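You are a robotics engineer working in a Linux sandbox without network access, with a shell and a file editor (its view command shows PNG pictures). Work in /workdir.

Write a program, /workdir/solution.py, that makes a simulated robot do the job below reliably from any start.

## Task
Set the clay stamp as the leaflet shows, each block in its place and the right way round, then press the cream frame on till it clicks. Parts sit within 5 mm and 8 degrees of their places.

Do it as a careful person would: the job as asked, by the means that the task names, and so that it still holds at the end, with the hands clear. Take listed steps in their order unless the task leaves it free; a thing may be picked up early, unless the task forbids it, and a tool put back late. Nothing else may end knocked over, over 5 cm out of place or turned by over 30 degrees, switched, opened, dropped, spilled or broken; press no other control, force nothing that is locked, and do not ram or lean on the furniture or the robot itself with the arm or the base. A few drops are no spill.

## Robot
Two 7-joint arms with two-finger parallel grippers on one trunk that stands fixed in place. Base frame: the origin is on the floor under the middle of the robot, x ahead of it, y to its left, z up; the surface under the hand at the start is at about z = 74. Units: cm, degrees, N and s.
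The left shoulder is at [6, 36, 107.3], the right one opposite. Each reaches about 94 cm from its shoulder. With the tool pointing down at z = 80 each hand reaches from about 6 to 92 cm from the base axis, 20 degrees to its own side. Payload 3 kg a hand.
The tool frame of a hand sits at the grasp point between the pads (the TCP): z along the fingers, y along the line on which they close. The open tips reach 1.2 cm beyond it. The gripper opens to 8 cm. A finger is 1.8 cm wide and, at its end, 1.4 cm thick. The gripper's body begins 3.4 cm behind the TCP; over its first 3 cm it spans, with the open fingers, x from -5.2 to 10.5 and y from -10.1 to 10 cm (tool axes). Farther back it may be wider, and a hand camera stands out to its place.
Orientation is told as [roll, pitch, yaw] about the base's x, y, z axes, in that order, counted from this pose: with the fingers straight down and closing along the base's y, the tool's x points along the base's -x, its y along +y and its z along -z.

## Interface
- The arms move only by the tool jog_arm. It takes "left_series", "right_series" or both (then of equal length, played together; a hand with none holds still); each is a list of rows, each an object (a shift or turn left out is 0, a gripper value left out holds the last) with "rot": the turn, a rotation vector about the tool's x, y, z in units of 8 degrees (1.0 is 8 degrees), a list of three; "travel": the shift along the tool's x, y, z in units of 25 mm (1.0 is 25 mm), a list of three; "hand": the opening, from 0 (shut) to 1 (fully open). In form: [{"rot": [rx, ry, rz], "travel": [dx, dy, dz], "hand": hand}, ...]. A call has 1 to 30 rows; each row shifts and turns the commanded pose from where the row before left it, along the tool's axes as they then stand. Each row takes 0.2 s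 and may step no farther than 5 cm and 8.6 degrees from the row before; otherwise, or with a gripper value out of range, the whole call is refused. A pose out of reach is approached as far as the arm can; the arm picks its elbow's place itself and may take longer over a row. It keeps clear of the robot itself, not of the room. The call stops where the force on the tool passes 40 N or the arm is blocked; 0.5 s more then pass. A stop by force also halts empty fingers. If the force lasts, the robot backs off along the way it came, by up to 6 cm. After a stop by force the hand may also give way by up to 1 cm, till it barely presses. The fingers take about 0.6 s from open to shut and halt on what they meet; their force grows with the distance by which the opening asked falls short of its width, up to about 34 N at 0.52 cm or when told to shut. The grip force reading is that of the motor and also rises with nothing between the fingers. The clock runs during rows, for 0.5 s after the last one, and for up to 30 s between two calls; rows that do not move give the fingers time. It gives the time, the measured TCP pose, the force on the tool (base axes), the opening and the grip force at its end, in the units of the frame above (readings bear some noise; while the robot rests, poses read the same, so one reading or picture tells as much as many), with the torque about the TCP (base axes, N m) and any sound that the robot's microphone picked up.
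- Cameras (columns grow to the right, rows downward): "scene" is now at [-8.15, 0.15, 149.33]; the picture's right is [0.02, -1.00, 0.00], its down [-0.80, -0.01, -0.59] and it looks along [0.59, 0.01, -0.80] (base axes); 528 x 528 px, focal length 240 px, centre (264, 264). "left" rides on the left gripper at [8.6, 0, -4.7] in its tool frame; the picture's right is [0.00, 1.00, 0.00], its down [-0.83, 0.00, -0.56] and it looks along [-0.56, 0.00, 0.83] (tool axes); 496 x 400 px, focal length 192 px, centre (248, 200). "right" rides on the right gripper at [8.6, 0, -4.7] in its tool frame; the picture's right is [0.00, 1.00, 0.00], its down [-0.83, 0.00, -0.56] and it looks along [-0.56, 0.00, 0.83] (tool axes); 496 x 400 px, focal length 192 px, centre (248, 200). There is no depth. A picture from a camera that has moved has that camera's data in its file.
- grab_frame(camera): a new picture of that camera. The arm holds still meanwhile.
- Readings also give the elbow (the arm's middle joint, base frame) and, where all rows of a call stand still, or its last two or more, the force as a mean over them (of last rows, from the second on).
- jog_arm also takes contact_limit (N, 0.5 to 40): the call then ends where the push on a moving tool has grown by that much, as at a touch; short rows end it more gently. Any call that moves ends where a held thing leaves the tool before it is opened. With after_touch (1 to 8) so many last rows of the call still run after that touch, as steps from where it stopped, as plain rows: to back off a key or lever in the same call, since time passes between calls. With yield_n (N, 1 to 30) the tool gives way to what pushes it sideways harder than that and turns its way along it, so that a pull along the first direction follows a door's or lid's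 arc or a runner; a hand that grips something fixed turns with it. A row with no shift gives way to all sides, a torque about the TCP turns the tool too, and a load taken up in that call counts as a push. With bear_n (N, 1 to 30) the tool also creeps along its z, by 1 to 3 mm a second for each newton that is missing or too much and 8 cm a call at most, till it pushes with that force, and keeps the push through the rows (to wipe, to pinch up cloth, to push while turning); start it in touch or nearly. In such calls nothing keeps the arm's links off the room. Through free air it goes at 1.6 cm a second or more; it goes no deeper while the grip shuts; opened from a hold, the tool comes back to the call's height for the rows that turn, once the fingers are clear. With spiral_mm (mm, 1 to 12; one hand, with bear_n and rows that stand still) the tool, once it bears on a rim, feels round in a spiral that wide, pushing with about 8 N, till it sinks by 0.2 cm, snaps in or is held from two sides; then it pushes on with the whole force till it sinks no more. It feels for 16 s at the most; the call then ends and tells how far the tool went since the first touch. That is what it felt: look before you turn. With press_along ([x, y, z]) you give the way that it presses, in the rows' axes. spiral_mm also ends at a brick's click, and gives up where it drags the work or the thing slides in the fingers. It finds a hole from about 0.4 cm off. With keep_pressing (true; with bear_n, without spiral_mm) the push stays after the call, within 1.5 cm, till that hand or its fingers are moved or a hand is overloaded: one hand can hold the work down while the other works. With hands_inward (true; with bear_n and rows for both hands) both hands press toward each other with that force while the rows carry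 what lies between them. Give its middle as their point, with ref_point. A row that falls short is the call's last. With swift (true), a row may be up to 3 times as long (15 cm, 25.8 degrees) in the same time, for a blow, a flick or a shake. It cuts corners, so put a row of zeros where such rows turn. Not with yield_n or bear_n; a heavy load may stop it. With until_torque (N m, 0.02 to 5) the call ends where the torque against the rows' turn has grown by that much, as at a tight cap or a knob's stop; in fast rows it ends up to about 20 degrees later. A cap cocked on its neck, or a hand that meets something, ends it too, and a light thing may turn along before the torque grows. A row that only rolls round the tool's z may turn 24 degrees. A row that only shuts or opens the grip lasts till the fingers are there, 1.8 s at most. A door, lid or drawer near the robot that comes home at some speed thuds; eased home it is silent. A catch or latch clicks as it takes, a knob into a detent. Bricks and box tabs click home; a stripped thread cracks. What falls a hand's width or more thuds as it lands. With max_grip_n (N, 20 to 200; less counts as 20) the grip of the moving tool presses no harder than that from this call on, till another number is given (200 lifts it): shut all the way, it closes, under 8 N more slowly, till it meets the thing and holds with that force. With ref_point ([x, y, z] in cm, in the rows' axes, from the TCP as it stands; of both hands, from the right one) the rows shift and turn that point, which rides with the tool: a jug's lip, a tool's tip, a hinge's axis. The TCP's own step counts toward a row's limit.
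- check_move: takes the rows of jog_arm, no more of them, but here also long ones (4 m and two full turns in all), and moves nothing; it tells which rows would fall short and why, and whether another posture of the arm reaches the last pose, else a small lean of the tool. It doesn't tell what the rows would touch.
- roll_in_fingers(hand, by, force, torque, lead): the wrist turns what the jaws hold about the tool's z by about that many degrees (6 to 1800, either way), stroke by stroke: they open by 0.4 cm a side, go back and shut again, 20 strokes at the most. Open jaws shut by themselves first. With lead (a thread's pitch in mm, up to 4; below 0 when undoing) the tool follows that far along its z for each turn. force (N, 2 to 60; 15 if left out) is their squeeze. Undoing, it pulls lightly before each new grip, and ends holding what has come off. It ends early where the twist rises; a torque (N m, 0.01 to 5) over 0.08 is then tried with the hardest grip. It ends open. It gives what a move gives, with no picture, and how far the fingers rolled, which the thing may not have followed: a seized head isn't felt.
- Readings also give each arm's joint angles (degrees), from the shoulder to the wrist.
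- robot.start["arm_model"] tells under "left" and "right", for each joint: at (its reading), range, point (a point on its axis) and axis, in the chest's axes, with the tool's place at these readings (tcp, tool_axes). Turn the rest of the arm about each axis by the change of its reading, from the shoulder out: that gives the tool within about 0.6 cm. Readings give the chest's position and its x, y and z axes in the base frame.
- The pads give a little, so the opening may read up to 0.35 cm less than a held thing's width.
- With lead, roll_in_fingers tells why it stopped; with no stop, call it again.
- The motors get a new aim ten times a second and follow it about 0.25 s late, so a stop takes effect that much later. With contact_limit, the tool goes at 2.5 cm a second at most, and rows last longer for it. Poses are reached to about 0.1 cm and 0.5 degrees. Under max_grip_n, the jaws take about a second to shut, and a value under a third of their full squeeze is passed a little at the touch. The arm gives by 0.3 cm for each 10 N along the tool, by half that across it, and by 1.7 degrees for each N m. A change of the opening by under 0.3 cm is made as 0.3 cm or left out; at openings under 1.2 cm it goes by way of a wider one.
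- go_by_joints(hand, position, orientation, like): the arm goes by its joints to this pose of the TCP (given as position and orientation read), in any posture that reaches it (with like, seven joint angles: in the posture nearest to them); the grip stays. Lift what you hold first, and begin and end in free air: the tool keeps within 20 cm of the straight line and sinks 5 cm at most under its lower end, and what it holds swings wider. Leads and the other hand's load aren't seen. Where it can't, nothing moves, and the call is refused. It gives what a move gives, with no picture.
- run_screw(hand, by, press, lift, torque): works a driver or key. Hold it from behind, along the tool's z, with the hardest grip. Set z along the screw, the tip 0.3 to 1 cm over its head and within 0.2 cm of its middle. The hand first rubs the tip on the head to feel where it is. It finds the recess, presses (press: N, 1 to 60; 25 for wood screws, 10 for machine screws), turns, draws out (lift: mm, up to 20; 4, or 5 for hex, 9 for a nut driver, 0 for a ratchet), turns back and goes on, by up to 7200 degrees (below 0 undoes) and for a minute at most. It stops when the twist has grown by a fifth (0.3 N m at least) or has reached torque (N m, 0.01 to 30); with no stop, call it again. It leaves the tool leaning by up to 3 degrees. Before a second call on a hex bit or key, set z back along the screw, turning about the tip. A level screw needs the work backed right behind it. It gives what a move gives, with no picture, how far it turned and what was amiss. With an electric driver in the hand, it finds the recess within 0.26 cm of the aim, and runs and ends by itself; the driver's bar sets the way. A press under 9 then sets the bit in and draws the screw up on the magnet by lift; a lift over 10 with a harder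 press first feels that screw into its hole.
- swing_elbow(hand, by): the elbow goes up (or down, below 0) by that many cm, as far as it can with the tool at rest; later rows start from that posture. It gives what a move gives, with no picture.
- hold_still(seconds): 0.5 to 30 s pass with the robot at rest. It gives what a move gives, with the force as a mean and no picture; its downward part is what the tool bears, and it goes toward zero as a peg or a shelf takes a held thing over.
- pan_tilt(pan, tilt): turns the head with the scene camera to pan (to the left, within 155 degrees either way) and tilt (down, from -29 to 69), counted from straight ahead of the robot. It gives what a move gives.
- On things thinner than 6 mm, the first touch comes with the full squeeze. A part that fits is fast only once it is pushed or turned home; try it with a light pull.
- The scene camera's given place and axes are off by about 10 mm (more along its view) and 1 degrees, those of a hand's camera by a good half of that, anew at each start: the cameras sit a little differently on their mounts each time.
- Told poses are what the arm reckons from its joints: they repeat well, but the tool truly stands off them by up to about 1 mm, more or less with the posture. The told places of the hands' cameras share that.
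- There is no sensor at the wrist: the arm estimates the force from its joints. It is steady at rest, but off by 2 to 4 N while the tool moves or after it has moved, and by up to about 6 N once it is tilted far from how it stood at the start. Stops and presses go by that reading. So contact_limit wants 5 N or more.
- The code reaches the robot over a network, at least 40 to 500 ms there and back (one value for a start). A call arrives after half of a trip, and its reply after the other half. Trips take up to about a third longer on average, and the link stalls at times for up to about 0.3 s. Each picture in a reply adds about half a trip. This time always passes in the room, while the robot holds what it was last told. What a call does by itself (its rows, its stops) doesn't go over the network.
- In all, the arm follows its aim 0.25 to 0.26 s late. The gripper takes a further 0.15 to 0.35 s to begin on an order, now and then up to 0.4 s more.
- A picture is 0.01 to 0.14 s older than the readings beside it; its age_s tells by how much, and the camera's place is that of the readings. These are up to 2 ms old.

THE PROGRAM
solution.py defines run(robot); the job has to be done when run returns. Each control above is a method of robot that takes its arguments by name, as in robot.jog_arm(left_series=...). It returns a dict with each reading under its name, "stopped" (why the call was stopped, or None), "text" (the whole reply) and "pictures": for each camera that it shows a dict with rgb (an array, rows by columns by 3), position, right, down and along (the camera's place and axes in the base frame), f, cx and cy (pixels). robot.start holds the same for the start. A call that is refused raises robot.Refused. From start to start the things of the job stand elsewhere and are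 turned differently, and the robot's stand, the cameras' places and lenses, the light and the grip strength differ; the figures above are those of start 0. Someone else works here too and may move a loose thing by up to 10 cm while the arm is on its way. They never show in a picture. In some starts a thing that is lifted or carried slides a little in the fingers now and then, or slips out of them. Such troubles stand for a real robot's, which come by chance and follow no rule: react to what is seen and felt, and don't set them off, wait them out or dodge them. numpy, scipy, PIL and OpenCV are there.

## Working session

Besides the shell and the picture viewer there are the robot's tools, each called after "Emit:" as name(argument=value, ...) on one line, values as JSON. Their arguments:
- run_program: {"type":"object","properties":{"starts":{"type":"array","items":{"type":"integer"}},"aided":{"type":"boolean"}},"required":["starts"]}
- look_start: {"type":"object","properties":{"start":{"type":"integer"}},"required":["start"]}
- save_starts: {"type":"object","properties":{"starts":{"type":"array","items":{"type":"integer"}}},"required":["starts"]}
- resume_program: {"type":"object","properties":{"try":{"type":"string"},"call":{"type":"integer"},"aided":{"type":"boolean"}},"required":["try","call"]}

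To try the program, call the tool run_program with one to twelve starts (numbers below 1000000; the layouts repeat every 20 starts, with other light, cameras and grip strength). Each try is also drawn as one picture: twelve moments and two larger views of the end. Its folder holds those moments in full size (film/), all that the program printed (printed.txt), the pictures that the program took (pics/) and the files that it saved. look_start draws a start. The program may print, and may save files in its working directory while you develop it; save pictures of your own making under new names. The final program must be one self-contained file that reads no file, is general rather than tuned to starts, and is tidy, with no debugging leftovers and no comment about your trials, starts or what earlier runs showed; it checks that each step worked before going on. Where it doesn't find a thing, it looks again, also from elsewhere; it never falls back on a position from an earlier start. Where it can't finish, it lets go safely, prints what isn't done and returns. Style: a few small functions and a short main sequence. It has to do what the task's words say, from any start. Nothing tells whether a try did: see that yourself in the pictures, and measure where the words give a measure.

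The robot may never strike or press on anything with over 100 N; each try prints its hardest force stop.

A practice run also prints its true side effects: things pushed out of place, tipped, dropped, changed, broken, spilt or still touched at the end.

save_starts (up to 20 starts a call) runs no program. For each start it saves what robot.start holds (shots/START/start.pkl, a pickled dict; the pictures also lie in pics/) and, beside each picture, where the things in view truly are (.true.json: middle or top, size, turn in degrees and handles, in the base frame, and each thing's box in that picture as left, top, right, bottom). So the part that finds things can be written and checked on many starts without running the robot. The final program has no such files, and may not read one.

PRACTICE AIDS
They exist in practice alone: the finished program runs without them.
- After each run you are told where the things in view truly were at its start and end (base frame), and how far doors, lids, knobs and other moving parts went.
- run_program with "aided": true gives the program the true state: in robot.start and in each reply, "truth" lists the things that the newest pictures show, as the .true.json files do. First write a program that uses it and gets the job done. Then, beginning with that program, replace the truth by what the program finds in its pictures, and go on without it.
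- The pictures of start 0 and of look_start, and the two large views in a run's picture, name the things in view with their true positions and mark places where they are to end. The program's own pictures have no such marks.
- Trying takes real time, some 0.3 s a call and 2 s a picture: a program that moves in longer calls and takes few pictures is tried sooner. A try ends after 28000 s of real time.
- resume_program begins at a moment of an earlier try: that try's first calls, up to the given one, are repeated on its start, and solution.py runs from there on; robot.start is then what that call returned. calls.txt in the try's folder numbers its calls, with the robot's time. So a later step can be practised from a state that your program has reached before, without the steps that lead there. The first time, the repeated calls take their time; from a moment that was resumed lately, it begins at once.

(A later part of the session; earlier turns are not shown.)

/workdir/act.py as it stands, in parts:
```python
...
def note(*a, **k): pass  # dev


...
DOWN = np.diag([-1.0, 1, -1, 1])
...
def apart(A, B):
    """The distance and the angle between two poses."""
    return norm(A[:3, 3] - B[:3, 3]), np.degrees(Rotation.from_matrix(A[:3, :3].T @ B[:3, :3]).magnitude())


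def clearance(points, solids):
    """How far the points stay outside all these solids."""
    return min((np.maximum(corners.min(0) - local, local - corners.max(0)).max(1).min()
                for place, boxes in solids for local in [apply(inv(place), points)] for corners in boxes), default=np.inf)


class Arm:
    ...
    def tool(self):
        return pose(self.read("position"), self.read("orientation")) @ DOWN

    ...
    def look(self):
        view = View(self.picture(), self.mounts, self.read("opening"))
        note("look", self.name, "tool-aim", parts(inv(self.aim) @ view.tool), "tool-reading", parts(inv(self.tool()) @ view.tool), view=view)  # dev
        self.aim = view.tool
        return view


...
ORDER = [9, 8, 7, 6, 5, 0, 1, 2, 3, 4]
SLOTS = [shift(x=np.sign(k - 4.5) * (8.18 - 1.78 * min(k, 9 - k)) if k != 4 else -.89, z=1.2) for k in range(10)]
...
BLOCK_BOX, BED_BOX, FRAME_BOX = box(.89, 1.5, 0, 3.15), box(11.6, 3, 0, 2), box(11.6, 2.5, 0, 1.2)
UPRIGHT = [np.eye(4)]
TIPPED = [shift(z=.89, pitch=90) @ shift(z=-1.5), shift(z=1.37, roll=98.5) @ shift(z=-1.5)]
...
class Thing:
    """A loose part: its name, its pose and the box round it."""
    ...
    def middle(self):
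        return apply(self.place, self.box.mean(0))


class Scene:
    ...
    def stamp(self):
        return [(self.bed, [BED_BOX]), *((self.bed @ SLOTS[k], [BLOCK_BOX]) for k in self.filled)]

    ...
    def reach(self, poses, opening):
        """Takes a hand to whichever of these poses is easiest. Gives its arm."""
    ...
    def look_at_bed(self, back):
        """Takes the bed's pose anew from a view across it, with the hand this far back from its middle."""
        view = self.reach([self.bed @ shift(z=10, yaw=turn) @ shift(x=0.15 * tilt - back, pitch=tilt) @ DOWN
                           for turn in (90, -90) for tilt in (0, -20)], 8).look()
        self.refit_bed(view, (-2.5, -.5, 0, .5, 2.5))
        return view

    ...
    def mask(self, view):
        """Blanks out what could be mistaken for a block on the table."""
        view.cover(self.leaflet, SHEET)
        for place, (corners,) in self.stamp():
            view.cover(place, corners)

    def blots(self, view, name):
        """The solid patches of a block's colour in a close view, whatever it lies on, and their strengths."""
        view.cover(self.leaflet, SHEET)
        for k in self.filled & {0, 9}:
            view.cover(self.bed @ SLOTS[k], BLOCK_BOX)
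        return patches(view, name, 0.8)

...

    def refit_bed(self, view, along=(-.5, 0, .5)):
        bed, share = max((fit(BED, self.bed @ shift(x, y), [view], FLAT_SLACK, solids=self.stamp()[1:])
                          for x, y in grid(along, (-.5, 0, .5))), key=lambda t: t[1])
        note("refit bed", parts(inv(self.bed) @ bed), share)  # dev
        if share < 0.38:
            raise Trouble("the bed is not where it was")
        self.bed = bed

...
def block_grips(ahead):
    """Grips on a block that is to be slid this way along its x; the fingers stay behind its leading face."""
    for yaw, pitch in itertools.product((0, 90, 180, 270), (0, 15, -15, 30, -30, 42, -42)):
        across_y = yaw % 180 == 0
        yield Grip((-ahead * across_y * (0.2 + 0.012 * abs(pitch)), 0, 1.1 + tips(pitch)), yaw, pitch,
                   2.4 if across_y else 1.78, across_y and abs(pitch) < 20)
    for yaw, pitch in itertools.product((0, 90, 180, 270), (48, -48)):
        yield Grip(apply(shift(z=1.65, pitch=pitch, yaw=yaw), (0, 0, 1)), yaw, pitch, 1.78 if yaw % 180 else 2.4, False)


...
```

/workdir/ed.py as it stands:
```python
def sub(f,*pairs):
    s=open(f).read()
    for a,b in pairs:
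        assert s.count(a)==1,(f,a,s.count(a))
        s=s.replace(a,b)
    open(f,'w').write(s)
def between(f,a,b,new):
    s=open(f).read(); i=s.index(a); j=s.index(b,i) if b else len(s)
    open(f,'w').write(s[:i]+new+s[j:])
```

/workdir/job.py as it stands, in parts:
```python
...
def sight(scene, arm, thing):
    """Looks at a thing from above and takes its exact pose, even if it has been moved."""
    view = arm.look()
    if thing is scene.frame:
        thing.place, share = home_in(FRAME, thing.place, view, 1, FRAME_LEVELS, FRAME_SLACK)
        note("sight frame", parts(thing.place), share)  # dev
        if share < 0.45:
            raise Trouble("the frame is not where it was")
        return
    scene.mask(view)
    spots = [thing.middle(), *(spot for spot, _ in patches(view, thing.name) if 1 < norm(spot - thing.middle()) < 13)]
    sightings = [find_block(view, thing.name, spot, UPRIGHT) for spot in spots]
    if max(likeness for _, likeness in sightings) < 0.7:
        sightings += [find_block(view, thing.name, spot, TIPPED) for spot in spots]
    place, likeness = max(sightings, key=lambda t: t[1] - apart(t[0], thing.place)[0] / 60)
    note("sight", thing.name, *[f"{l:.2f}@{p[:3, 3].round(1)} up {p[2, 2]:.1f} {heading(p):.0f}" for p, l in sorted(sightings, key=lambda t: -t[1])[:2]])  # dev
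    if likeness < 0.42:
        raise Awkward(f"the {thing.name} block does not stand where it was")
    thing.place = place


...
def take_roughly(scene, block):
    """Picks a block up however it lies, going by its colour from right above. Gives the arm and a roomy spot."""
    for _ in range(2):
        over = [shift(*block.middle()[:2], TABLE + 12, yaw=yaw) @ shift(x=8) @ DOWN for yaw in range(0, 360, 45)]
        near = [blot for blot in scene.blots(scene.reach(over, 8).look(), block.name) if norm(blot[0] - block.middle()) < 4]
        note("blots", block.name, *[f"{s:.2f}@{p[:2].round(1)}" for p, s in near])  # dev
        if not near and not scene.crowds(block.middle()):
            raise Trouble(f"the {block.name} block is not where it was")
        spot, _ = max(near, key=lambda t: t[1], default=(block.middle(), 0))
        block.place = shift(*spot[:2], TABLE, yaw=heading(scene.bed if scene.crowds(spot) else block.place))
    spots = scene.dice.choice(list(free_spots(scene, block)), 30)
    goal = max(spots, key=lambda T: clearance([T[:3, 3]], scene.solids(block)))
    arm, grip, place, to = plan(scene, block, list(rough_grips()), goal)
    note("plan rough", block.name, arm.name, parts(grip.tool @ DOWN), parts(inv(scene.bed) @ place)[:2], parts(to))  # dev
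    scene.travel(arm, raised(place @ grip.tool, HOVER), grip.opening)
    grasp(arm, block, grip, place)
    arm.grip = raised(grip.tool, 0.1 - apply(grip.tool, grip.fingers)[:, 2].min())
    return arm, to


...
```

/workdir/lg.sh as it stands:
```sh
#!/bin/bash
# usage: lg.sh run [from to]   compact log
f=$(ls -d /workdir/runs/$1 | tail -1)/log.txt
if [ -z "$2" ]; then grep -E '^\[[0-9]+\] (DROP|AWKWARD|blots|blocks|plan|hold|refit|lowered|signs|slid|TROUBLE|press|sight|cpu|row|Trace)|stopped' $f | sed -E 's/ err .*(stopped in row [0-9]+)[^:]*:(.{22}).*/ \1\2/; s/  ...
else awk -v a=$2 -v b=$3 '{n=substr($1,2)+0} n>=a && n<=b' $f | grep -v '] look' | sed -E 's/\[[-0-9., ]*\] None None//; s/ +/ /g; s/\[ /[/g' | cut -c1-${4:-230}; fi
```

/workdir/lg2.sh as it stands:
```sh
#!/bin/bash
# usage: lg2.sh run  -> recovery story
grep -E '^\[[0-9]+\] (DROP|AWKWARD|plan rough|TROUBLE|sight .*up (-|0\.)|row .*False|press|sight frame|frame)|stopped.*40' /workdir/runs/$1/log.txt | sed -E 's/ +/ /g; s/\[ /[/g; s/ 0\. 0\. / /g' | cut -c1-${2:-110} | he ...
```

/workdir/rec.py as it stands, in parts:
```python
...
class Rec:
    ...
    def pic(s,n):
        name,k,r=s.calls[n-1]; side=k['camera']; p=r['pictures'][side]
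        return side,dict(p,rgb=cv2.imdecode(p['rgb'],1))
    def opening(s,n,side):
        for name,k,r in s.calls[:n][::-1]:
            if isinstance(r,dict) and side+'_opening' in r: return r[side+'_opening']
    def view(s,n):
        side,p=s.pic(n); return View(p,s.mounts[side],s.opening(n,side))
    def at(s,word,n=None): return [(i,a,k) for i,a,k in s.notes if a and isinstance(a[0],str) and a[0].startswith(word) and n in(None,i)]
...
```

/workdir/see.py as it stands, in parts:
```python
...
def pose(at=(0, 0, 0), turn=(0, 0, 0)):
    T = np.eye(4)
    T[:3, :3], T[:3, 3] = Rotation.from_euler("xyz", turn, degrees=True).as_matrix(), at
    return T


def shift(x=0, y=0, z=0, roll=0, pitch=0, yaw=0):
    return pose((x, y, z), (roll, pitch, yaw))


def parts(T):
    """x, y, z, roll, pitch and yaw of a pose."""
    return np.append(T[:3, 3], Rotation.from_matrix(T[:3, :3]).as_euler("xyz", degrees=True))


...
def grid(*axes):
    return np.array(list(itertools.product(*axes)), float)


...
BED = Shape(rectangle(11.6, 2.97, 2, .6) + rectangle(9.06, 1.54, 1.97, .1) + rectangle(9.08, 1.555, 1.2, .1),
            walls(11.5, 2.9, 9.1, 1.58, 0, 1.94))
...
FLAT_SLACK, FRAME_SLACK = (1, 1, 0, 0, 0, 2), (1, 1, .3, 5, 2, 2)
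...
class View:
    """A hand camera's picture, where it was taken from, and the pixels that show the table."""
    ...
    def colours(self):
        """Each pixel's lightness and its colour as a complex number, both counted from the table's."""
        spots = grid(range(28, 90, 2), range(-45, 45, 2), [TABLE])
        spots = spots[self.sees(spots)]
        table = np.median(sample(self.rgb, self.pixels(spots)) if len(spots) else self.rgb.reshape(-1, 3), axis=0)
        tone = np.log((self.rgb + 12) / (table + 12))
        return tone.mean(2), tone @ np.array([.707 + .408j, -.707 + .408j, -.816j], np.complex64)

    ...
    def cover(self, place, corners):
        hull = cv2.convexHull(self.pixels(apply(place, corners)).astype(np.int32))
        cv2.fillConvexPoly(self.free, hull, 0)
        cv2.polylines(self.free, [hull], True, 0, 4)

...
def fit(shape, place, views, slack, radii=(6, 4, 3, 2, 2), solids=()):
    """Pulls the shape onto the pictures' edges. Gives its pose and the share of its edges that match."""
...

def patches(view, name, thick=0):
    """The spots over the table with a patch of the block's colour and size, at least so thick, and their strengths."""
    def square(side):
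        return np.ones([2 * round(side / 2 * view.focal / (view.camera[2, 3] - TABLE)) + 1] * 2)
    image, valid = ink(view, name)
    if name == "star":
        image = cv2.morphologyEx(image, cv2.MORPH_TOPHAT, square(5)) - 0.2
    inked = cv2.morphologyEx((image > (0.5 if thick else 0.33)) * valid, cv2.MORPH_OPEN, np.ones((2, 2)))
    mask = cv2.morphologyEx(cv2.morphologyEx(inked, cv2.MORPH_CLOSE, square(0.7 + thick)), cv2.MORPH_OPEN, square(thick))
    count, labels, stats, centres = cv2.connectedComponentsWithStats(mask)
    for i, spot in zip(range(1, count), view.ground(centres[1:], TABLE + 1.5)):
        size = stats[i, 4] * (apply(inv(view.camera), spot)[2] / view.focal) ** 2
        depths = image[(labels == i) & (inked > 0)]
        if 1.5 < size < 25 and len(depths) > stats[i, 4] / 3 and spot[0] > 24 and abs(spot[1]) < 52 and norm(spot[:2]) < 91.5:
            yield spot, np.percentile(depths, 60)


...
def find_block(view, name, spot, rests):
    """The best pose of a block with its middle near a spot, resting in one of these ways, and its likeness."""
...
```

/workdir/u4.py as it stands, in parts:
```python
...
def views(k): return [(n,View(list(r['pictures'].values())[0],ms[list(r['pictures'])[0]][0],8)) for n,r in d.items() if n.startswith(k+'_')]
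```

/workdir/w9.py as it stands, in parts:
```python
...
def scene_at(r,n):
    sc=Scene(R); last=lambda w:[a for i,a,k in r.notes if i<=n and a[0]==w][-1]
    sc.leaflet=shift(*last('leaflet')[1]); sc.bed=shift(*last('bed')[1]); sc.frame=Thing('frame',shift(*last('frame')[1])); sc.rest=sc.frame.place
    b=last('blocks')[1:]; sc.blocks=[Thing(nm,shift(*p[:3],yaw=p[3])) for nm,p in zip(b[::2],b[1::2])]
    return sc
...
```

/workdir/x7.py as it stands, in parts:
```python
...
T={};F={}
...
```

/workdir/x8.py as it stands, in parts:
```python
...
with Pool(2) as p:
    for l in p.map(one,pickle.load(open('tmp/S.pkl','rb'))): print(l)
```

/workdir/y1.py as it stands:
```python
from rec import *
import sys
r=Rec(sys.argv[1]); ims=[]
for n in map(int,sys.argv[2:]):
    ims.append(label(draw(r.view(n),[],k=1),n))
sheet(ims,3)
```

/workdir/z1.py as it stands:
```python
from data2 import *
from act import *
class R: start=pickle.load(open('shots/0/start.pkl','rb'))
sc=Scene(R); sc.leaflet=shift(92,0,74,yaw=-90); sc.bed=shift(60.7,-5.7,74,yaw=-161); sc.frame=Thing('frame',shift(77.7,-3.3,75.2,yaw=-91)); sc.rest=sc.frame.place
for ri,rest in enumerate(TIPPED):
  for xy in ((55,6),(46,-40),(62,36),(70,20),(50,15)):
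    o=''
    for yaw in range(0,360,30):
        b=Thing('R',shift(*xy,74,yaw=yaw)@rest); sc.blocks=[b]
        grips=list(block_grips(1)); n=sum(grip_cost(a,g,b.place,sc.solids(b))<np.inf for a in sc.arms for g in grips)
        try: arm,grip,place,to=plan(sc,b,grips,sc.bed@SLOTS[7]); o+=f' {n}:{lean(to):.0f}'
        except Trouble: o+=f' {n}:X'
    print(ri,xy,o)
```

Emit:
run_program(starts=[63,65,78,70], aided=true)

```text
start 63: the program ran to its end; ended at 1607 s after 847 calls; force stops 0; side effects: none; picture: runs/021_start63/film.png
truly, at the start (base frame, cm): steel stamp bed middle [60.7, -5.7, 75.6], turned -161.0 degrees; star block middle [68.3, 15.3, 75.6], turned 33.0 degrees; letter block middle [66.6, -33.7, 75.6], turned -3.0 degrees; letter block middle [60.0, 13.7, 75.6], turned 58.0 degrees; letter block middle [77.8, -32.1, 75.6], turned -90.0 degrees; letter block middle [82.4, 26.9, 75.6], turned 49.0 degrees; letter block middle [71.2, -16.8, 75.6], turned -77.0 degrees; letter block middle [76.5, 11.6, 75.6], turned 95.0 degrees; letter block middle [72.3, -27.3, 75.6], turned 176.0 degrees; letter block middle [66.6, 30.6, 75.6], turned -100.0 degrees; star block middle [53.6, -26.6, 75.6], turned -113.0 degrees; keeper frame middle [77.7, -3.3, 75.8], turned -91.0 degrees; frame rest middle [77.7, -3.3, 74.6], turned -91.0 degrees
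truly, at the end (base frame, cm): steel stamp bed middle [60.7, -5.8, 75.6], turned -162.0 degrees; star block middle [68.4, -3.2, 76.8], turned 18.0 degrees; letter block middle [54.6, -7.8, 76.8], turned -162.0 degrees; letter block middle [56.3, -7.2, 76.8], turned -162.0 degrees; letter block middle [58.0, -6.7, 76.8], turned -162.0 degrees; letter block middle [59.6, -6.1, 76.8], turned -162.0 degrees; letter block middle [61.7, -5.4, 76.8], turned -162.0 degrees; letter block middle [63.4, -4.9, 76.8], turned 18.0 degrees; letter block middle [65.0, -4.3, 76.8], turned -162.0 degrees; letter block middle [66.7, -3.7, 76.8], turned 18.0 degrees; star block middle [52.9, -8.3, 76.8], turned -162.0 degrees; keeper frame middle [60.7, -5.8, 76.7], turned -162.0 degrees

start 65: the program ran to its end; ended at 2120 s after 986 calls; force stops 0; side effects: none; picture: runs/021_start65/film.png
truly, at the start (base frame, cm): steel stamp bed middle [57.5, -6.6, 75.6], turned 89.0 degrees; star block middle [64.0, 22.3, 75.6], turned -34.0 degrees; letter block middle [67.0, -36.0, 75.6], turned -137.0 degrees; letter block middle [60.4, 16.2, 75.6], turned -5.0 degrees; letter block middle [57.4, -29.7, 75.6], turned -87.0 degrees; letter block middle [76.0, 21.6, 75.6], turned 77.0 degrees; letter block middle [48.8, -12.5, 75.6], turned -87.0 degrees; letter block middle [49.5, 0.6, 75.6], turned 23.0 degrees; letter block middle [52.4, -22.3, 75.6], turned 149.0 degrees; letter block middle [47.7, 31.8, 75.6], turned -62.0 degrees; star block middle [47.2, -32.7, 75.6], turned -156.0 degrees; keeper frame middle [72.0, -6.2, 75.8], turned -82.0 degrees; frame rest middle [72.0, -6.2, 74.6], turned -82.0 degrees; small clay petal middle [62.8, 62.8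, 77.5], turned -90.0 degrees; clay candle seat middle [69.7, 60.2, 76.1], turned -90.0 degrees; small clay petal middle [70.8, 66.9, 77.5], turned -90.0 degrees
truly, at the end (base frame, cm): steel stamp bed middle [57.7, -6.6, 75.6], turned 88.0 degrees; star block middle [58.0, 1.5, 76.8], turned 88.0 degrees; letter block middle [57.9, -0.2, 76.8], turned 88.0 degrees; letter block middle [57.9, -2.0, 76.8], turned 88.0 degrees; letter block middle [57.7, -3.7, 76.8], turned 88.0 degrees; letter block middle [57.7, -5.5, 76.8], turned 88.0 degrees; letter block middle [57.6, -7.3, 76.8], turned 89.0 degrees; letter block middle [57.5, -9.5, 76.8], turned -92.0 degrees; letter block middle [57.5, -11.2, 76.8], turned 88.0 degrees; letter block middle [57.5, -13.0, 76.8], turned 88.0 degrees; star block middle [57.4, -14.8, 76.8], turned -92.0 degrees; keeper frame middle [57.7, -6.6, 76.7], turned -92.0 degrees; small clay petal middle [62.8, 62.8, 77.5], turned -90.0 degrees

start 78: the program ran to its end; ended at 1774 s after 838 calls; force stops 0; side effects: none; picture: runs/021_start78/film.png
truly, at the start (base frame, cm): steel stamp bed middle [57.4, -16.5, 75.6], turned 174.0 degrees; star block middle [71.1, 13.5, 75.6], turned 6.0 degrees; letter block middle [52.2, -34.0, 75.6], turned -73.0 degrees; letter block middle [64.0, 12.5, 75.6], turned -135.0 degrees; letter block middle [76.6, -39.3, 75.6], turned -90.0 degrees; letter block middle [59.4, 7.2, 75.6], turned 118.0 degrees; letter block middle [62.5, -27.0, 75.6], turned -65.0 degrees; letter block middle [57.0, -0.7, 75.6], turned -76.0 degrees; letter block middle [67.7, -29.6, 75.6], turned -87.0 degrees; letter block middle [63.1, 25.2, 75.6], turned -127.0 degrees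; star block middle [48.7, -28.4, 75.6], turned -20.0 degrees; keeper frame middle [76.5, -4.8, 75.8], turned -82.0 degrees; frame rest middle [76.5, -4.8, 74.6], turned -82.0 degrees; small clay petal middle [72.8, 57.8, 77.5], turned -90.0 degrees
truly, at the end (base frame, cm): steel stamp bed middle [57.4, -16.5, 75.6], turned 173.0 degrees; star block middle [65.5, -17.5, 76.8], turned -7.0 degrees; letter block middle [51.1, -15.8, 76.8], turned 173.0 degrees; letter block middle [52.8, -15.9, 76.8], turned 173.0 degrees; letter block middle [54.6, -16.1, 76.8], turned 173.0 degrees; letter block middle [56.3, -16.3, 76.8], turned 174.0 degrees; letter block middle [58.1, -16.6, 76.8], turned 173.0 degrees; letter block middle [60.3, -16.9, 76.8], turned 173.0 degrees; letter block middle [62.0, -17.0, 76.8], turned 173.0 degrees; letter block middle [63.8, -17.3, 76.8], turned -7.0 degrees; star block middle [49.3, -15.5, 76.8], turned -7.0 degrees; keeper frame middle [57.4, -16.5, 76.7], turned -7.0 degrees; small clay petal middle [72.8, 57.8, 77.5], turned -90.0 degrees

start 70: the program ran to its end; ended at 1415 s after 653 calls; force stops 0; side effects: none; picture: runs/021_start70/film.png
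truly, at the start (base frame, cm): steel stamp bed middle [68.8, -6.6, 75.6], turned 101.0 degrees; star block middle [78.0, 10.3, 75.6], turned 123.0 degrees; letter block middle [55.9, -32.6, 75.6], turned 124.0 degrees; letter block middle [62.8, 21.3, 75.6], turned 119.0 degrees; letter block middle [75.1, -24.5, 75.6], turned -112.0 degrees; letter block middle [76.4, 20.5, 75.6], turned -64.0 degrees; letter block middle [60.0, -20.6, 75.6], turned -82.0 degrees; letter block middle [60.1, 2.0, 75.6], turned -105.0 degrees; letter block middle [81.8, -22.2, 75.6], turned -138.0 degrees; letter block middle [51.9, 21.6, 75.6], turned -45.0 degrees; star block middle [76.1, -33.5, 75.6], turned -54.0 degrees; keeper frame middle [80.4, -5.9, 75.8], turned 84.0 degrees; frame rest middle [83.0, -6.0, 74.6], turned -90.0 degrees
truly, at the end (base frame, cm): steel stamp bed middle [68.8, -6.6, 75.6], turned 101.0 degrees; star block middle [61.2, 39.0, 74.9], turned 56.0 degrees; letter block middle [67.6, -0.3, 76.8], turned 101.0 degrees; letter block middle [67.9, -2.0, 76.8], turned 101.0 degrees; letter block middle [68.2, -3.8, 76.8], turned 101.0 degrees; letter block middle [68.6, -5.5, 76.8], turned 101.0 degrees; letter block middle [60.0, -20.6, 75.6], turned -82.0 degrees; letter block middle [60.1, 2.0, 75.6], turned -105.0 degrees; letter block middle [81.8, -22.2, 75.6], turned -138.0 degrees; letter block middle [51.9, 21.6, 75.6], turned -45.0 degrees; star block middle [67.2, 1.4, 76.8], turned 101.0 degrees; keeper frame middle [80.4, -5.9, 75.8], turned 84.0 degrees; small clay petal middle [77.8, 71.0, 77.5], turned -90.0 degrees
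  ~~~~^^^^^^^^^^^^^^^^^^^^
  File "solution.py", line 1168, in note
    raise RuntimeError("stuck")
RuntimeError: stuck
```

```bash
cd /workdir
cp see.py tmp/see_021.py; cp act.py tmp/act_021.py; cp job.py tmp/job_021.py
./lg2.sh 021_start70 130 200 | tail -42
```

```text
[235] row R 0.72 0.57 -0.50 -0.05 False
[242] plan rough R right [0. 0. 3.6 0. ] [4.34 0.01] [66. -40. 74. -169.4]
[277] DROP ('E', 3) lower_in [66.05 -4.36 80. -0.04 0.11 100.7 ]
[277] TROUBLE test drop
[298] frame [80.58 -5.98 75.25 -1.05 -0.26 84.33]
[309] plan rough E right [0. 0. 3.6 180. ] [2.58 2.31] [54. -40. 74. -169.43]
[325] TROUBLE stopped in row 12 (right hand): the held thing left the tool; the commanded pose is now the measured one
[346] frame [80.57 -6.03 75.22 -0.77 -0.46 84.3 ]
[350] row R 0.73 0.59 -0.50 -0.10 False
[350] row C 0.76 0.58 -0.50 -0.10 False
[354] plan rough C right [0. 0. 3.6 180. ] [5.99 -0.03] [66. -40. 74. -124.41]
[368] plan rough R right [0. 0. 3.6 0. ] [4.09 -0.03] [46. -36. 74. 55.59]
[376] DROP ('R', 1) travel [55.64 -21.09 81.21 75.34]
[376] TROUBLE test drop
[395] frame [80.57 -5.96 75.22 -0.46 -0.24 84.06]
[442] sight E 0.62@[59.9 -11.2 74. ] up 1.0 117 0.32@[58.5 -11.5 74.9] up 0.0 25
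[458] sight A 0.59@[76.5 20.4 74. ] up 1.0 -61 0.26@[75.6 19.2 74.9] up 0.0 34
[468] sight A 0.55@[69.6 20.3 74. ] up 1.0 -16 0.29@[69.4 21.8 74.9] up 0.0 -102
[478] DROP ('A', 4) lower_in [68.68 -6.19 76.79 100.96]
[478] TROUBLE test drop
[501] frame [80.59 -5.95 75.23 -0.23 0.14 83.83]
[510] sight A 0.52@[69.5 20.5 74. ] up 1.0 -14 0.27@[69.3 22. 74.9] up 0.0 -102
[523] sight star 0.39@[62. 40.2 74.9] up 0.0 -124 0.35@[61.9 40.2 74.9] up 0.0 -124
[523] AWKWARD the star block does not stand where it was
[528] TROUBLE the star block is not where it was
[546] frame [80.65 -5.95 75.23 -0.97 0.2 83.8 ]
[555] sight star 0.39@[62. 40.3 74.9] up 0.0 -123 0.18@[61. 39.3 74. ] up 1.0 154
[555] AWKWARD the star block does not stand where it was
[557] TROUBLE the star block is not where it was
[575] frame [80.58 -5.97 75.24 -0.85 -0.23 84.18]
[584] sight star 0.40@[62. 40.2 74.9] up 0.0 -124 0.37@[62. 40.2 74.9] up 0.0 -125
[584] AWKWARD the star block does not stand where it was
[586] TROUBLE the star block is not where it was
[604] frame [80.58 -6. 75.22 -0.51 -0.11 84.16]
[608] row star 0.46 0.45 -0.40 -0.05 False
[608] row E 0.67 0.40 -0.50 -0.10 False
[615] plan rough E right [0. 0. 5.95 0. ] [2.41 -0.73] [70. -40. 74. 100.6]
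[621] TROUBLE the fingers missed the E
[642] frame [80.62 -5.92 75.2 -0.52 0.21 83.8 ]
[651] sight star 0.38@[61.9 40.3 74.9] up 0.0 -123 0.34@[61.9 40.3 74.9] up 0.0 -123
[651] AWKWARD the star block does not stand where it was
[653] TROUBLE the star block is not where it was
```

```bash
cd /workdir && for s in 63 65 78; do echo == $s; grep -E "TROUBLE|AWKWARD" runs/021_start$s/log.txt | grep -v "test drop" | cut -c1-100; done
```

```text
== 63
[127] AWKWARD no hand can take the C
[228] AWKWARD the fingers missed the R
[250] AWKWARD the fingers missed the R
[272] AWKWARD the fingers missed the R
[302] AWKWARD the fingers missed the R
[324] AWKWARD the fingers missed the R
[352] TROUBLE found no grip to place the R with
== 65
[251] AWKWARD no hand can take the E
[485] AWKWARD no hand can take the O
[574] TROUBLE stopped in row 18 (left hand): the held thing left the tool; the commanded pose is now
[736] TROUBLE stopped in row 16 (left hand): the held thing left the tool; the commanded pose is now
[884] AWKWARD no hand can take the I
== 78
[204] TROUBLE stopped in row 4 (left hand): the held thing left the tool; the commanded pose is now 
[268] TROUBLE stopped in row 6 (right hand): the held thing left the tool; the commanded pose is now
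[406] AWKWARD no hand can take the star
[552] AWKWARD no hand can take the O
[562] TROUBLE stopped in row 4 (left hand): the held thing left the tool; the commanded pose is now 
[587] AWKWARD no hand can take the O
```

```bash
cd /workdir && grep -E "^\[(233|235|348|350|399|606|608)\] (row|refit|bed)" runs/021_start70/log.txt | cut -c1-90; ./lg.sh 021_start63 218 232 170; python y1.py 021_start70 235 350 399 555 557 608
```

```text
[233] refit bed [ 0.12  0.15  0.    0.    0.   -0.1 ] 0.80
[233] bed [ 68.81  -6.58  74.     0.     0.   100.48]
[235] refit bed [0.04 0.01 0.   0.   0.   0.12] 0.77
[235] row R 0.72 0.57 -0.50 -0.05 False
[235] row C 0.76 0.58 -0.05 -0.10 True
[235] row star 0.79 0.79 0.00 -0.05 True
[348] refit bed [0.09 0.03 0.   0.   0.   0.17] 0.75
[348] bed [ 68.91  -6.58  74.     0.     0.   100.63]
[350] refit bed [ 0.54  0.13  0.    0.    0.   -0.05] 0.63
[350] row R 0.73 0.59 -0.50 -0.10 False
[350] row C 0.76 0.58 -0.50 -0.10 False
[350] row star 0.78 0.78 -0.45 -0.05 True
[399] refit bed [ 0.06  0.06  0.    0.    0.   -0.06] 0.75
[399] row star 0.79 0.79 0.00 0.00 True
[606] refit bed [ 0.12 -0.01  0.    0.    0.   -0.51] 0.74
[606] bed [ 68.94  -6.57  74.     0.     0.   100.05]
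[608] refit bed [0.53 0.17 0.   0.   0.   0.55] 0.65
[608] row star 0.46 0.45 -0.40 -0.05 False
[608] row A 0.86 0.33 -0.40 -0.10 True
[608] row E 0.67 0.40 -0.50 -0.10 False
[608] row R 0.73 0.58 -0.45 -0.10 True
[608] row C 0.74 0.56 -0.45 -0.10 True
[608] row star 0.78 0.78 -0.40 0.00 True
[218] fingers 3.91 0.20 
[219] move right [49.91 -39.93 82.54 -0.2 -0.1 -71.2 ] err [-0.08 -0.08 -0.02 0. 0. 0.5 ] F [0.2, 0.7, -1.8] 3.91 
[219] plan R right [-0.2 0. 2.3 0. 0. 180. ] direct
[220] move right [49.97 -40.12 82.5 0. 0. -71.2 ] err [-0.06 -0.03 0. 0.1 0.4 0.5 ] F [-0.1, 0.4, -1.4] 3.61 
[221] sight R 0.91@[49.8 -38.7 74.9] up 0.0 -75 0.27@[50.1 -39.5 74. ] up 1.0 105
[221] plan R right [-0.74 0. 2.32 0. -48. 0. ] [50. -40. 74.3 -0. 15. -74.94]
[222] move right [50.38 -40.95 81.83 0. 42. -74.94] err [-0.03 -0.05 0.01 -0.14 0. -0.4 ] F [0.8, 0.8, -0.1] 3.61 
[223] sight R 0.87@[49.8 -38.7 74.9] up 0.0 -75 0.14@[50. -39.6 74. ] up 1.0 -75
[223] plan R right [-0.74 0. 2.32 0. -48. 0. ] [50. -40. 74.3 0. 15. -74.9]
[224] move right [50.41 -40.94 79.83 -0. 42. -74.9 ] err [0.08 -0.08 0.04 0.24 0. 0.07] F [1.3, -2.4, 0.1] 3.61 
[225] move right [50.41 -40.94 75.63 -0. 42. -74.9 ] err [0.06 -0.1 0.1 0.4 -0.2 0.22] F [0.6, -1.4, -0.3] 3.61 
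[226] fingers 2.87 30.10 
[227] fingers 3.58 0.00 
[228] move right [50.41 -40.94 81.83 -0. 42. -74.9 ] err [0.04 -0.06 0.12 0.4 -0.3 0.22] F [0.1, 0.2, -0.8] 3.58 
[228] AWKWARD the fingers missed the R
[229] move right [50.22 -48.22 86. 0. 0. -90. ] err [0.18 0.01 0. -0. -0.3 0.1 ] F [0.9, 1.5, -0.7] 7.97 
[230] blots R 0.79@[50.2 -39.9]
[231] move right [50.17 -47.89 86. 0. 0. -90. ] err [-0.06 -0.1 0.07 0.5 0.3 0.1 ] F [0.0, 0.5, -1.0] 7.97 
[232] blots R 0.80@[50.2 -39.9]
[232] plan rough R right [0. 0. 1.55 0. 0. 0. ] [20.82 29.04] [50. -36. 74. 0. 0. 150.1]
```

View /workdir/tmp/a.png

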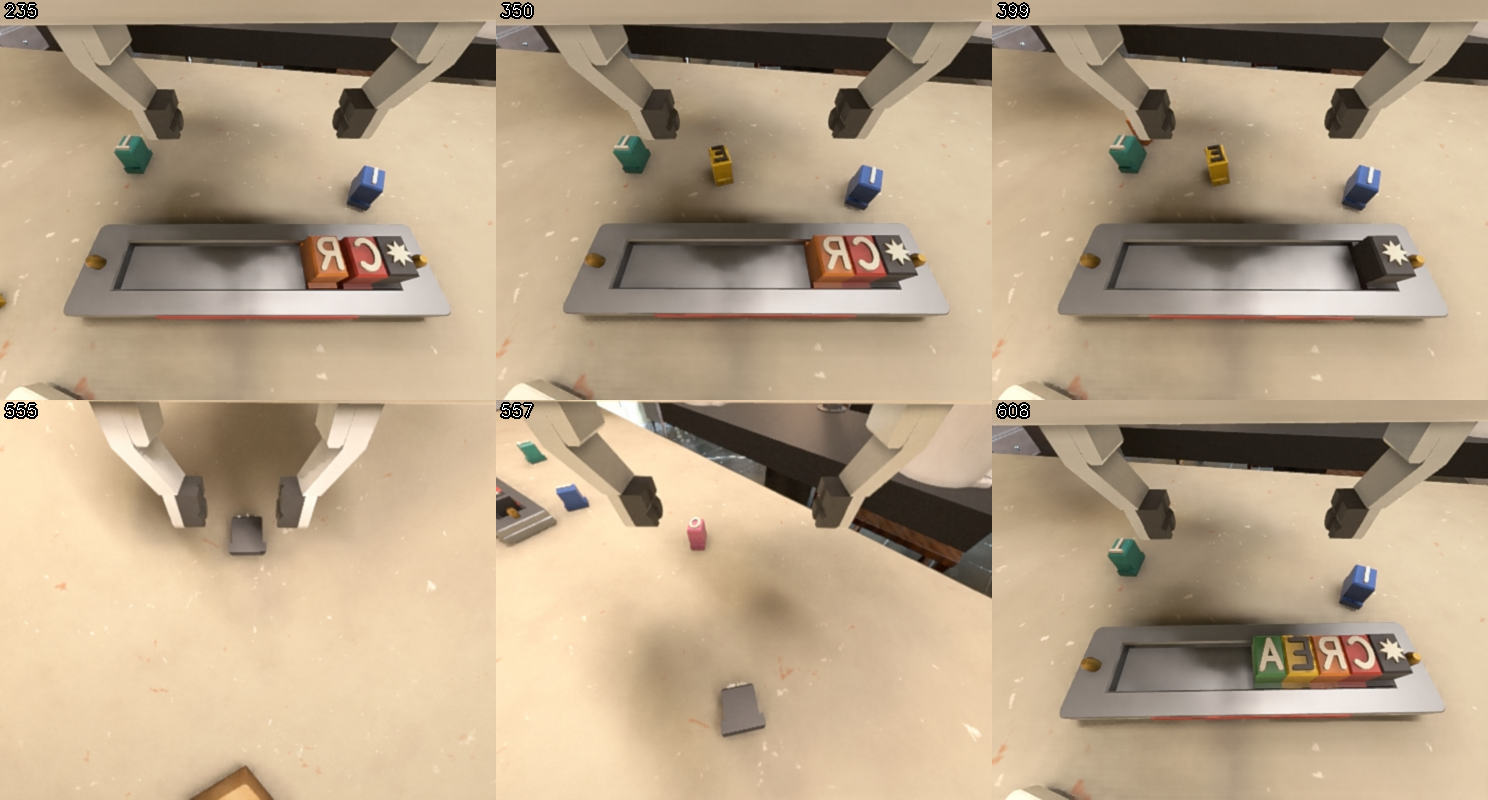

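```bash
cd /workdir
cat x7.py; cat > z9.py <<'EOF'
import warnings; warnings.simplefilter('ignore')
from w9 import *
r=Rec('021_start70'); T=shift(68.8,-6.6,74,yaw=100.6); ims=[]
for n,m in ((235,2),(350,3),(608,5)):
    v=r.view(n); sol=[(T@SLOTS[k],[BLOCK_BOX]) for k in ORDER[:m]]
    for radii in ((6,4,3,2,2),(4,3,2,2),(3,2,2)):
        print(n,radii,' '.join('%.2f:%.2f'%(parts(inv(T)@p)[0],s) for x in np.arange(-.75,.8,.25) for p,s in [fit(BED,T@shift(x),[v],FLAT_SLACK,radii,sol)]))
EOF
python z9.py
```

```text
from rec import *
V=pickle.load(open('tmp/V.pkl','rb'))
def blobs(view,name,thick=.9,th=.45):
    image, valid = ink(view, name); raw=image
    scale=view.focal / (view.camera[2, 3] - TABLE)
    if name == "star":
        width = 2 * round(2.5 * scale) + 1
        image = cv2.morphologyEx(image, cv2.MORPH_TOPHAT, np.ones((width, width))) - 0.2
    m0=mask = cv2.morphologyEx((image > th) * valid, cv2.MORPH_OPEN, np.ones((2, 2)))
    k=cv2.getStructuringElement(cv2.MORPH_ELLIPSE,(2*round(thick*scale/2)+1,)*2)
    mask=cv2.morphologyEx(cv2.morphologyEx(mask, cv2.MORPH_CLOSE, k),cv2.MORPH_OPEN,k)
    _, lab, stats, centres = cv2.connectedComponentsWithStats(mask)
    out=[]
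    for i,(area, spot) in enumerate(zip(stats[1:, 4], view.ground(centres[1:], TABLE + 2.5))):
        s=(lab==i+1)&(m0>0)
        out.append((area * (apply(inv(view.camera), spot)[2] / view.focal) ** 2,spot,np.median(image[s]),np.median(raw[s])))
    return out,mask
T={};F={}
for d,n,v,bed,f in V:
    for name in dict.fromkeys(WORD):
        bl,mask=blobs(v,name)
        for size,spot,st,raw in bl:
            q=apply(inv(bed),spot)
            if abs(q[0])<13 and abs(q[1])<4.5 and 3<size<25:
                own=any(WORD[k]==name and abs(q[0]-SLOTS[k][0,3])<1.5 for k in ORDER[:f]) or (d[-2:] in('63','73') and n>30) or (name=='C' and d[-2:]=='65') or name=='T'
                (T if own else F).setdefault(name,[]).append((round(size),round(float(st),2),round(float(raw),2)) if name=='star' else (round(size),round(float(st),2)))
for k in T: print(k,'TRUE',sorted(T[k],key=lambda t:t[1])[:12],len(T[k]),'\n   FALSE',F.get(k))
235 (6, 4, 3, 2, 2) -0.65:0.64 -0.43:0.64 -0.15:0.63 0.05:0.77 0.05:0.77 0.52:0.63 0.52:0.63
235 (4, 3, 2, 2) -0.65:0.64 -0.43:0.64 -0.15:0.63 0.05:0.77 0.05:0.77 0.52:0.63 0.80:0.59
235 (3, 2, 2) -0.65:0.64 -0.43:0.64 -0.15:0.63 0.05:0.77 0.05:0.77 0.52:0.63 0.80:0.59
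350 (6, 4, 3, 2, 2) -0.63:0.64 -0.41:0.65 -0.12:0.64 0.07:0.77 0.07:0.76 0.54:0.64 0.80:0.58
350 (4, 3, 2, 2) -0.63:0.64 -0.41:0.64 -0.12:0.64 0.07:0.76 0.07:0.76 0.54:0.63 0.80:0.58
350 (3, 2, 2) -0.63:0.65 -0.41:0.65 -0.12:0.65 0.07:0.78 0.07:0.78 0.54:0.64 0.81:0.59
608 (6, 4, 3, 2, 2) -0.63:0.67 -0.40:0.66 -0.13:0.66 0.07:0.78 0.07:0.78 0.53:0.65 0.53:0.65
608 (4, 3, 2, 2) -0.63:0.67 -0.40:0.66 -0.13:0.66 0.07:0.78 0.07:0.78 0.53:0.65 0.53:0.65
608 (3, 2, 2) -0.63:0.66 -0.40:0.65 -0.13:0.66 0.07:0.78 0.07:0.78 0.53:0.65 0.64:0.60
```

```bash
cd /workdir && cat > z10.py <<'EOF'
import warnings; warnings.simplefilter('ignore')
from w9 import *
from multiprocessing import Pool
import os
def old(bed,v,sol):
    return max((fit(BED,bed@shift(x,y),[v],FLAT_SLACK,solids=sol) for x,y in grid((-.5,0,.5),(-.5,0,.5))),key=lambda t:t[1])
def new(bed,v,sol,reach=.6):
    for starts in (grid([0],(-.5,0,.5)),grid(np.arange(-reach,reach+.1,.2),[0])):
        bed,share=max((fit(BED,bed@shift(x,y),[v],FLAT_SLACK,solids=sol) for x,y in starts),key=lambda t:t[1])
    return bed,share
def one(run):
    r=Rec(run); bed=None; filled=set(); rng=np.random.default_rng(0); out=[]
    for n,a,k in r.notes:
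        if a[0]=='bed': bed=shift(*a[1])
        if a[0]=='slid': filled.add(a[1])
        if a[0]=='blocks': filled=set(ORDER[:sum(bool(b[-1]) for _,b,_ in r.at('row',n))])
        if a[0]=='refit bed' and bed is not None and a[2]>.38:
            v=r.view(n); side=r.pic(n)[0]; held=r.opening(n,side)<3
            if held: v.cover(v.tool@inv(pose((0,0,2.3))@DOWN),BLOCK_BOX)
            sol=[(bed@SLOTS[k],[BLOCK_BOX]) for k in filled]; b0=bed@shift(*rng.uniform(-.3,.3,2))
            res=[f(b0,v,sol) for f in (old,new)]
            out.append((run,n,held,*[x for p,s in res for x in (parts(inv(bed)@p)[0],parts(inv(bed)@p)[1],s)]))
            bed=bed@shift(*a[1])
        if len(out)>24: break
    return out
with Pool(2) as p: O=sum(p.map(one,[d for d in sorted(os.listdir('runs')) if d[:3] in('015','021')]),[])
for held in (0,1):
    A=np.array([o[3:] for o in O if o[2]==held]); print(held,len(A),'median abs',np.median(abs(A),0),'>.25',(abs(A[:,[0,1,3,4]])>.25).sum(0),'better',(A[:,5]>A[:,2]+.02).sum(),'worse',(A[:,5]<A[:,2]-.02).sum())
for o in O:
    if abs(o[6])>.25 or abs(o[7])>.25: print(o[:3],np.round(o[3:],2))
EOF
time python z10.py
```

```text
0 86 median abs [0.06 0.06 0.7  0.06 0.06 0.71] >.25 [3 0 3 0] better 9 worse 0
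1 143 median abs [0.09 0.07 0.74 0.07 0.07 0.75] >.25 [11  6  8  6] better 16 worse 0
('015_start81', 163, True) [-0.3 -0.1  0.7 -0.3 -0.1  0.7]
('015_start84', 127, True) [-0.29  0.1   0.66 -0.29  0.11  0.67]
('015_start87', 177, False) [0.74 0.09 0.66 0.74 0.09 0.66]
('015_start90', 28, True) [ 0.16 -0.3   0.7   0.16 -0.3   0.7 ]
('015_start90', 42, True) [0.05 0.37 0.73 0.05 0.37 0.72]
('015_start90', 57, True) [ 0.07 -0.35  0.77  0.07 -0.35  0.77]
('015_start90', 110, True) [-0.12  0.33  0.72 -0.12  0.32  0.72]
('015_start96', 27, True) [-0.25 -0.06  0.7  -0.25 -0.06  0.7 ]
('015_start96', 86, True) [-0.35 -0.11  0.64 -0.36 -0.12  0.64]
('021_start70', 397, False) [-0.57 -0.06  0.75 -0.57 -0.06  0.75]
('021_start78', 31, True) [-0.27 -0.02  0.71 -0.27 -0.02  0.71]
('021_start78', 56, False) [ 0.27 -0.04  0.76  0.27 -0.04  0.75]
('021_start78', 249, True) [-0.26  0.01  0.74 -0.26  0.01  0.73]
('021_start78', 398, True) [-0.39  0.27  0.66 -0.39  0.27  0.66]
('021_start78', 446, True) [ 0.28 -0.27  0.73  0.28 -0.27  0.73]
real	0m18.896s
user	0m33.039s
sys	0m0.648s
```

```bash
cd /workdir && cat > /tmp/e3.py <<'EOF'
import sys; sys.path.insert(0,'/workdir')
from ed import *
between('act.py',"    def refit_bed(self","        note(\"refit bed\"",'''    def refit_bed(self, view, reach=0.6):
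        """Takes the bed's pose anew: first across it, then along it within this reach."""
        bed = self.bed
        for starts in (grid([0], (-.5, 0, .5)), grid(np.arange(-reach, reach + .1, .2), [0])):
            bed, share = max((fit(BED, bed @ shift(*start), [view], FLAT_SLACK, solids=self.stamp()[1:])
                              for start in starts), key=lambda t: t[1])
''')
sub('act.py',("self.refit_bed(view, (-2.5, -.5, 0, .5, 2.5))","self.refit_bed(view, 3)"),
 ("def blots(self, view, name):","def blots(self, view, name, level=0.5):"),
 ("return patches(view, name, 0.8)","return patches(view, name, level, 0.8)"),
 ("shift(z=1.65, pitch=pitch, yaw=yaw)","shift(z=1.9, pitch=pitch, yaw=yaw)"))
sub('see.py',("def patches(view, name, thick=0):","def patches(view, name, level=0.33, thick=0):"),
 ("(image > (0.5 if thick else 0.33))","(image > level)"))
sub('job.py',("if likeness < 0.42:","if likeness < 0.32:"),
 ("""        near = [blot for blot in scene.blots(scene.reach(over, 8).look(), block.name) if norm(blot[0] - block.middle()) < 4]
""","""        view = scene.reach(over, 8).look()
        near = [blot for level in (0.5, 0.3) for blot in scene.blots(view, block.name, level) if norm(blot[0] - block.middle()) < 4]
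"""))
EOF
python /tmp/e3.py; python z1.py; cat > z8.py <<'EOF'
import warnings; warnings.simplefilter('ignore')
from w9 import *
r=Rec('021_start70'); sc=scene_at(r,550)
for n in (557,586): print([[(s.round(1),round(float(t),2)) for s,t in sc.blots(r.view(n),'star',l)] for l in (.5,.3)])
EOF
python z8.py; for s in 65 78 70; do grep -E "plan|fingers|TROUBLE stopped" runs/021_start$s/log.txt | grep -B2 "TROUBLE stopped" | grep -v "^--" | sed -E 's/ +/ /g' | cut -c1-75; done
```

```text
0 (55, 6)  2:15 2:15 2:15 1:15 2:15 4:15 4:15 2:15 2:15 2:15 4:15 2:15
0 (46, -40)  2:15 2:15 2:15 2:15 2:15 2:15 2:15 0:X 0:X 2:15 2:15 2:15
0 (62, 36)  2:15 2:15 2:15 2:15 0:X 0:X 2:15 2:15 2:15 2:15 2:15 2:15
0 (70, 20)  0:X 0:X 2:15 2:15 0:X 2:15 4:15 4:15 4:15 2:15 0:X 0:X
0 (50, 15)  2:15 2:15 2:15 0:X 2:15 4:15 4:15 4:15 4:15 2:15 4:15 4:15
1 (55, 6)  1:15 2:15 2:15 1:15 1:15 1:15 0:X 1:15 2:15 2:15 2:15 2:15
1 (46, -40)  1:15 1:15 1:15 1:15 1:15 1:15 1:15 1:15 1:15 1:15 0:X 0:X
1 (62, 36)  1:15 1:15 1:15 1:15 1:15 1:15 1:15 0:X 0:X 1:15 1:15 1:15
1 (70, 20)  1:15 0:X 0:X 0:X 0:X 1:15 1:15 0:X 1:15 2:15 2:15 2:15
1 (50, 15)  1:15 2:15 2:15 1:15 1:15 1:15 0:X 1:15 2:15 2:15 2:15 2:15
[[(array([34.9, 47.9, 75.5]), 0.86), (array([66.7,  5.7, 75.5]), 0.55), (array([67. , -2.8, 75.5]), 1.31)], [(array([60.6, 38. , 75.5]), 0.34)]]
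[[(array([68. , -1.6, 75.5]), 1.4)], []]
[567] plan rough V left [ 0. 0. 3.6 0. 0. 180. ] [-4.13 0.14] [46. 40. 74. 
[572] fingers 2.32 37.90 [0.5, -1.3, -0.3] None None
[574] TROUBLE stopped in row 18 (left hand): the held thing left the tool; 
[731] plan R left [ -0.2 0. 2.3 0. 0. 180. ] direct
[734] fingers 2.32 38.30 [0.7, 0.0, -0.4] None None
[736] TROUBLE stopped in row 16 (left hand): the held thing left the tool; 
[200] plan R left [ 0. 0.74 2.32 0. -48. -90. ] [ 46. 32. 74.3 15. 0. -51.5
[203] fingers 1.72 38.80 [-2.2, 0.5, 2.0] None None
[204] TROUBLE stopped in row 4 (left hand): the held thing left the tool; t
[263] plan E right [ -0.2 0. 2.3 0. 0. 180. ] direct
[266] fingers 2.32 38.90 [-0.7, -0.1, 2.3] None None
[268] TROUBLE stopped in row 6 (right hand): the held thing left the tool; 
[556] plan rough O left [0. 0. 1.55 0. 0. 0. ] [ -0.85 -10.59] [ 50. 40. 74
[561] fingers 3.08 38.30 [-0.1, -0.1, 1.0] None None
[562] TROUBLE stopped in row 4 (left hand): the held thing left the tool; t
[150] plan C right [ -0.2 0. 2.3 0. 0. 180. ] direct
[153] fingers 2.35 34.30 [-0.5, 0.7, -0.9] None None
[155] TROUBLE stopped in row 10 (right hand): the held thing left the tool;
[320] plan E right [ -0.2 0. 2.3 0. 0. 180. ] direct
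[323] fingers 2.35 34.40 [-0.7, 0.7, -1.3] None None
[325] TROUBLE stopped in row 12 (right hand): the held thing left the tool;
```

```bash
cd /workdir && cat > z11.py <<'EOF'
import warnings; warnings.simplefilter('ignore')
from w9 import *
import see,act,sys
from multiprocessing import Pool
K=float(sys.argv[1]); ink0=see.ink
def ink(view,name):
    a,b=ink0(view,name)
    return (a-K*view.colours[1].imag,b) if name=='star' else (a,b)
see.ink=ink
r=Rec('021_start70'); sc=scene_at(r,550); s0=np.array([61.2,39,75.5])
print('flat',[round(find_block(r.view(n),'star',s0,TIPPED)[1],2) for n in (523,555,584)],[[[round(float(t),2) for s,t in sc.blots(r.view(n),'star',l) if norm(s-s0)<3] for l in (.5,.3)] for n in (528,557,586,653)])
def one(s):
    sc=Scene(R); sc.leaflet,sc.bed,sc.frame=s['leaflet'],s['bed'],Thing('frame',s['frame']); views=[View(p,m,8) for p,m in s['pics']]
    for v in views[:6]: sc.mask(v)
    S=[find_block(v,'star',sp,UPRIGHT) for v in views[:6] for sp,_ in patches(v,'star')]
    T=[p for nm,p in s['blocks'] if nm=='star']
    true=[sum(max(l-.3,0) for q,l in S if apart(p,q)[0]<2) for p in T]
    F=[(q,l) for q,l in S if all(apart(p,q)[0]>2 for p in T)]
    false=max([sum(max(l-.3,0) for q,l in F if apart(p,q)[0]<2) for p,_ in F]+[0])
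    bl=max([t for sp,t in sc.blots(views[6],'star') if clearance([sp],sc.stamp())<2]+[0])
    return min(true),false,bl
with Pool(2) as p: A=np.array(p.map(one,pickle.load(open('tmp/S.pkl','rb'))))
np.set_printoptions(precision=2,linewidth=200); print(np.sort(A[:,0])[:10],A[:,0].mean(),'\n',np.sort(A[:,1])[::-1][:8],'\n',np.sort(A[:,2])[::-1][:8])
EOF
for k in 0 1 2; do echo K=$k; python z11.py $k; done
```

```text
K=0
flat [np.float64(0.35), np.float64(0.39), np.float64(0.37)] [[[], []], [[], [0.34]], [[], []], [[], []]]
[0.52 0.53 0.54 1.27 1.28 1.29 1.35 1.43 1.46 1.5 ] 1.5130378032724063 
 [0.18 0.12 0.12 0.1  0.08 0.07 0.04 0.01] 
 [0.88 0.71 0.68 0.65 0.65 0.61 0.61 0.58]
K=1
flat [np.float64(0.47), np.float64(0.5), np.float64(0.49)] [[[], [0.39]], [[], [0.41]], [[], [0.38]], [[], [0.41]]]
[0.53 0.55 0.68 1.39 1.4  1.41 1.42 1.44 1.54 1.56] 1.5712903742988906 
 [0.21 0.15 0.11 0.06 0.01 0.01 0.01 0.  ] 
 [0.87 0.69 0.66 0.63 0.62 0.58 0.   0.  ]
K=2
flat [np.float64(0.57), np.float64(0.59), np.float64(0.59)] [[[0.55], [0.51]], [[0.57], [0.52]], [[0.56], [0.52]], [[], [0.49]]]
[0.52 0.53 0.74 1.09 1.3  1.47 1.48 1.5  1.52 1.53] 1.560454354186853 
 [0.19 0.12 0.11 0.11 0.1  0.   0.   0.  ] 
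 [0.85 0.85 0.81 0.65 0.57 0.   0.   0.  ]
```

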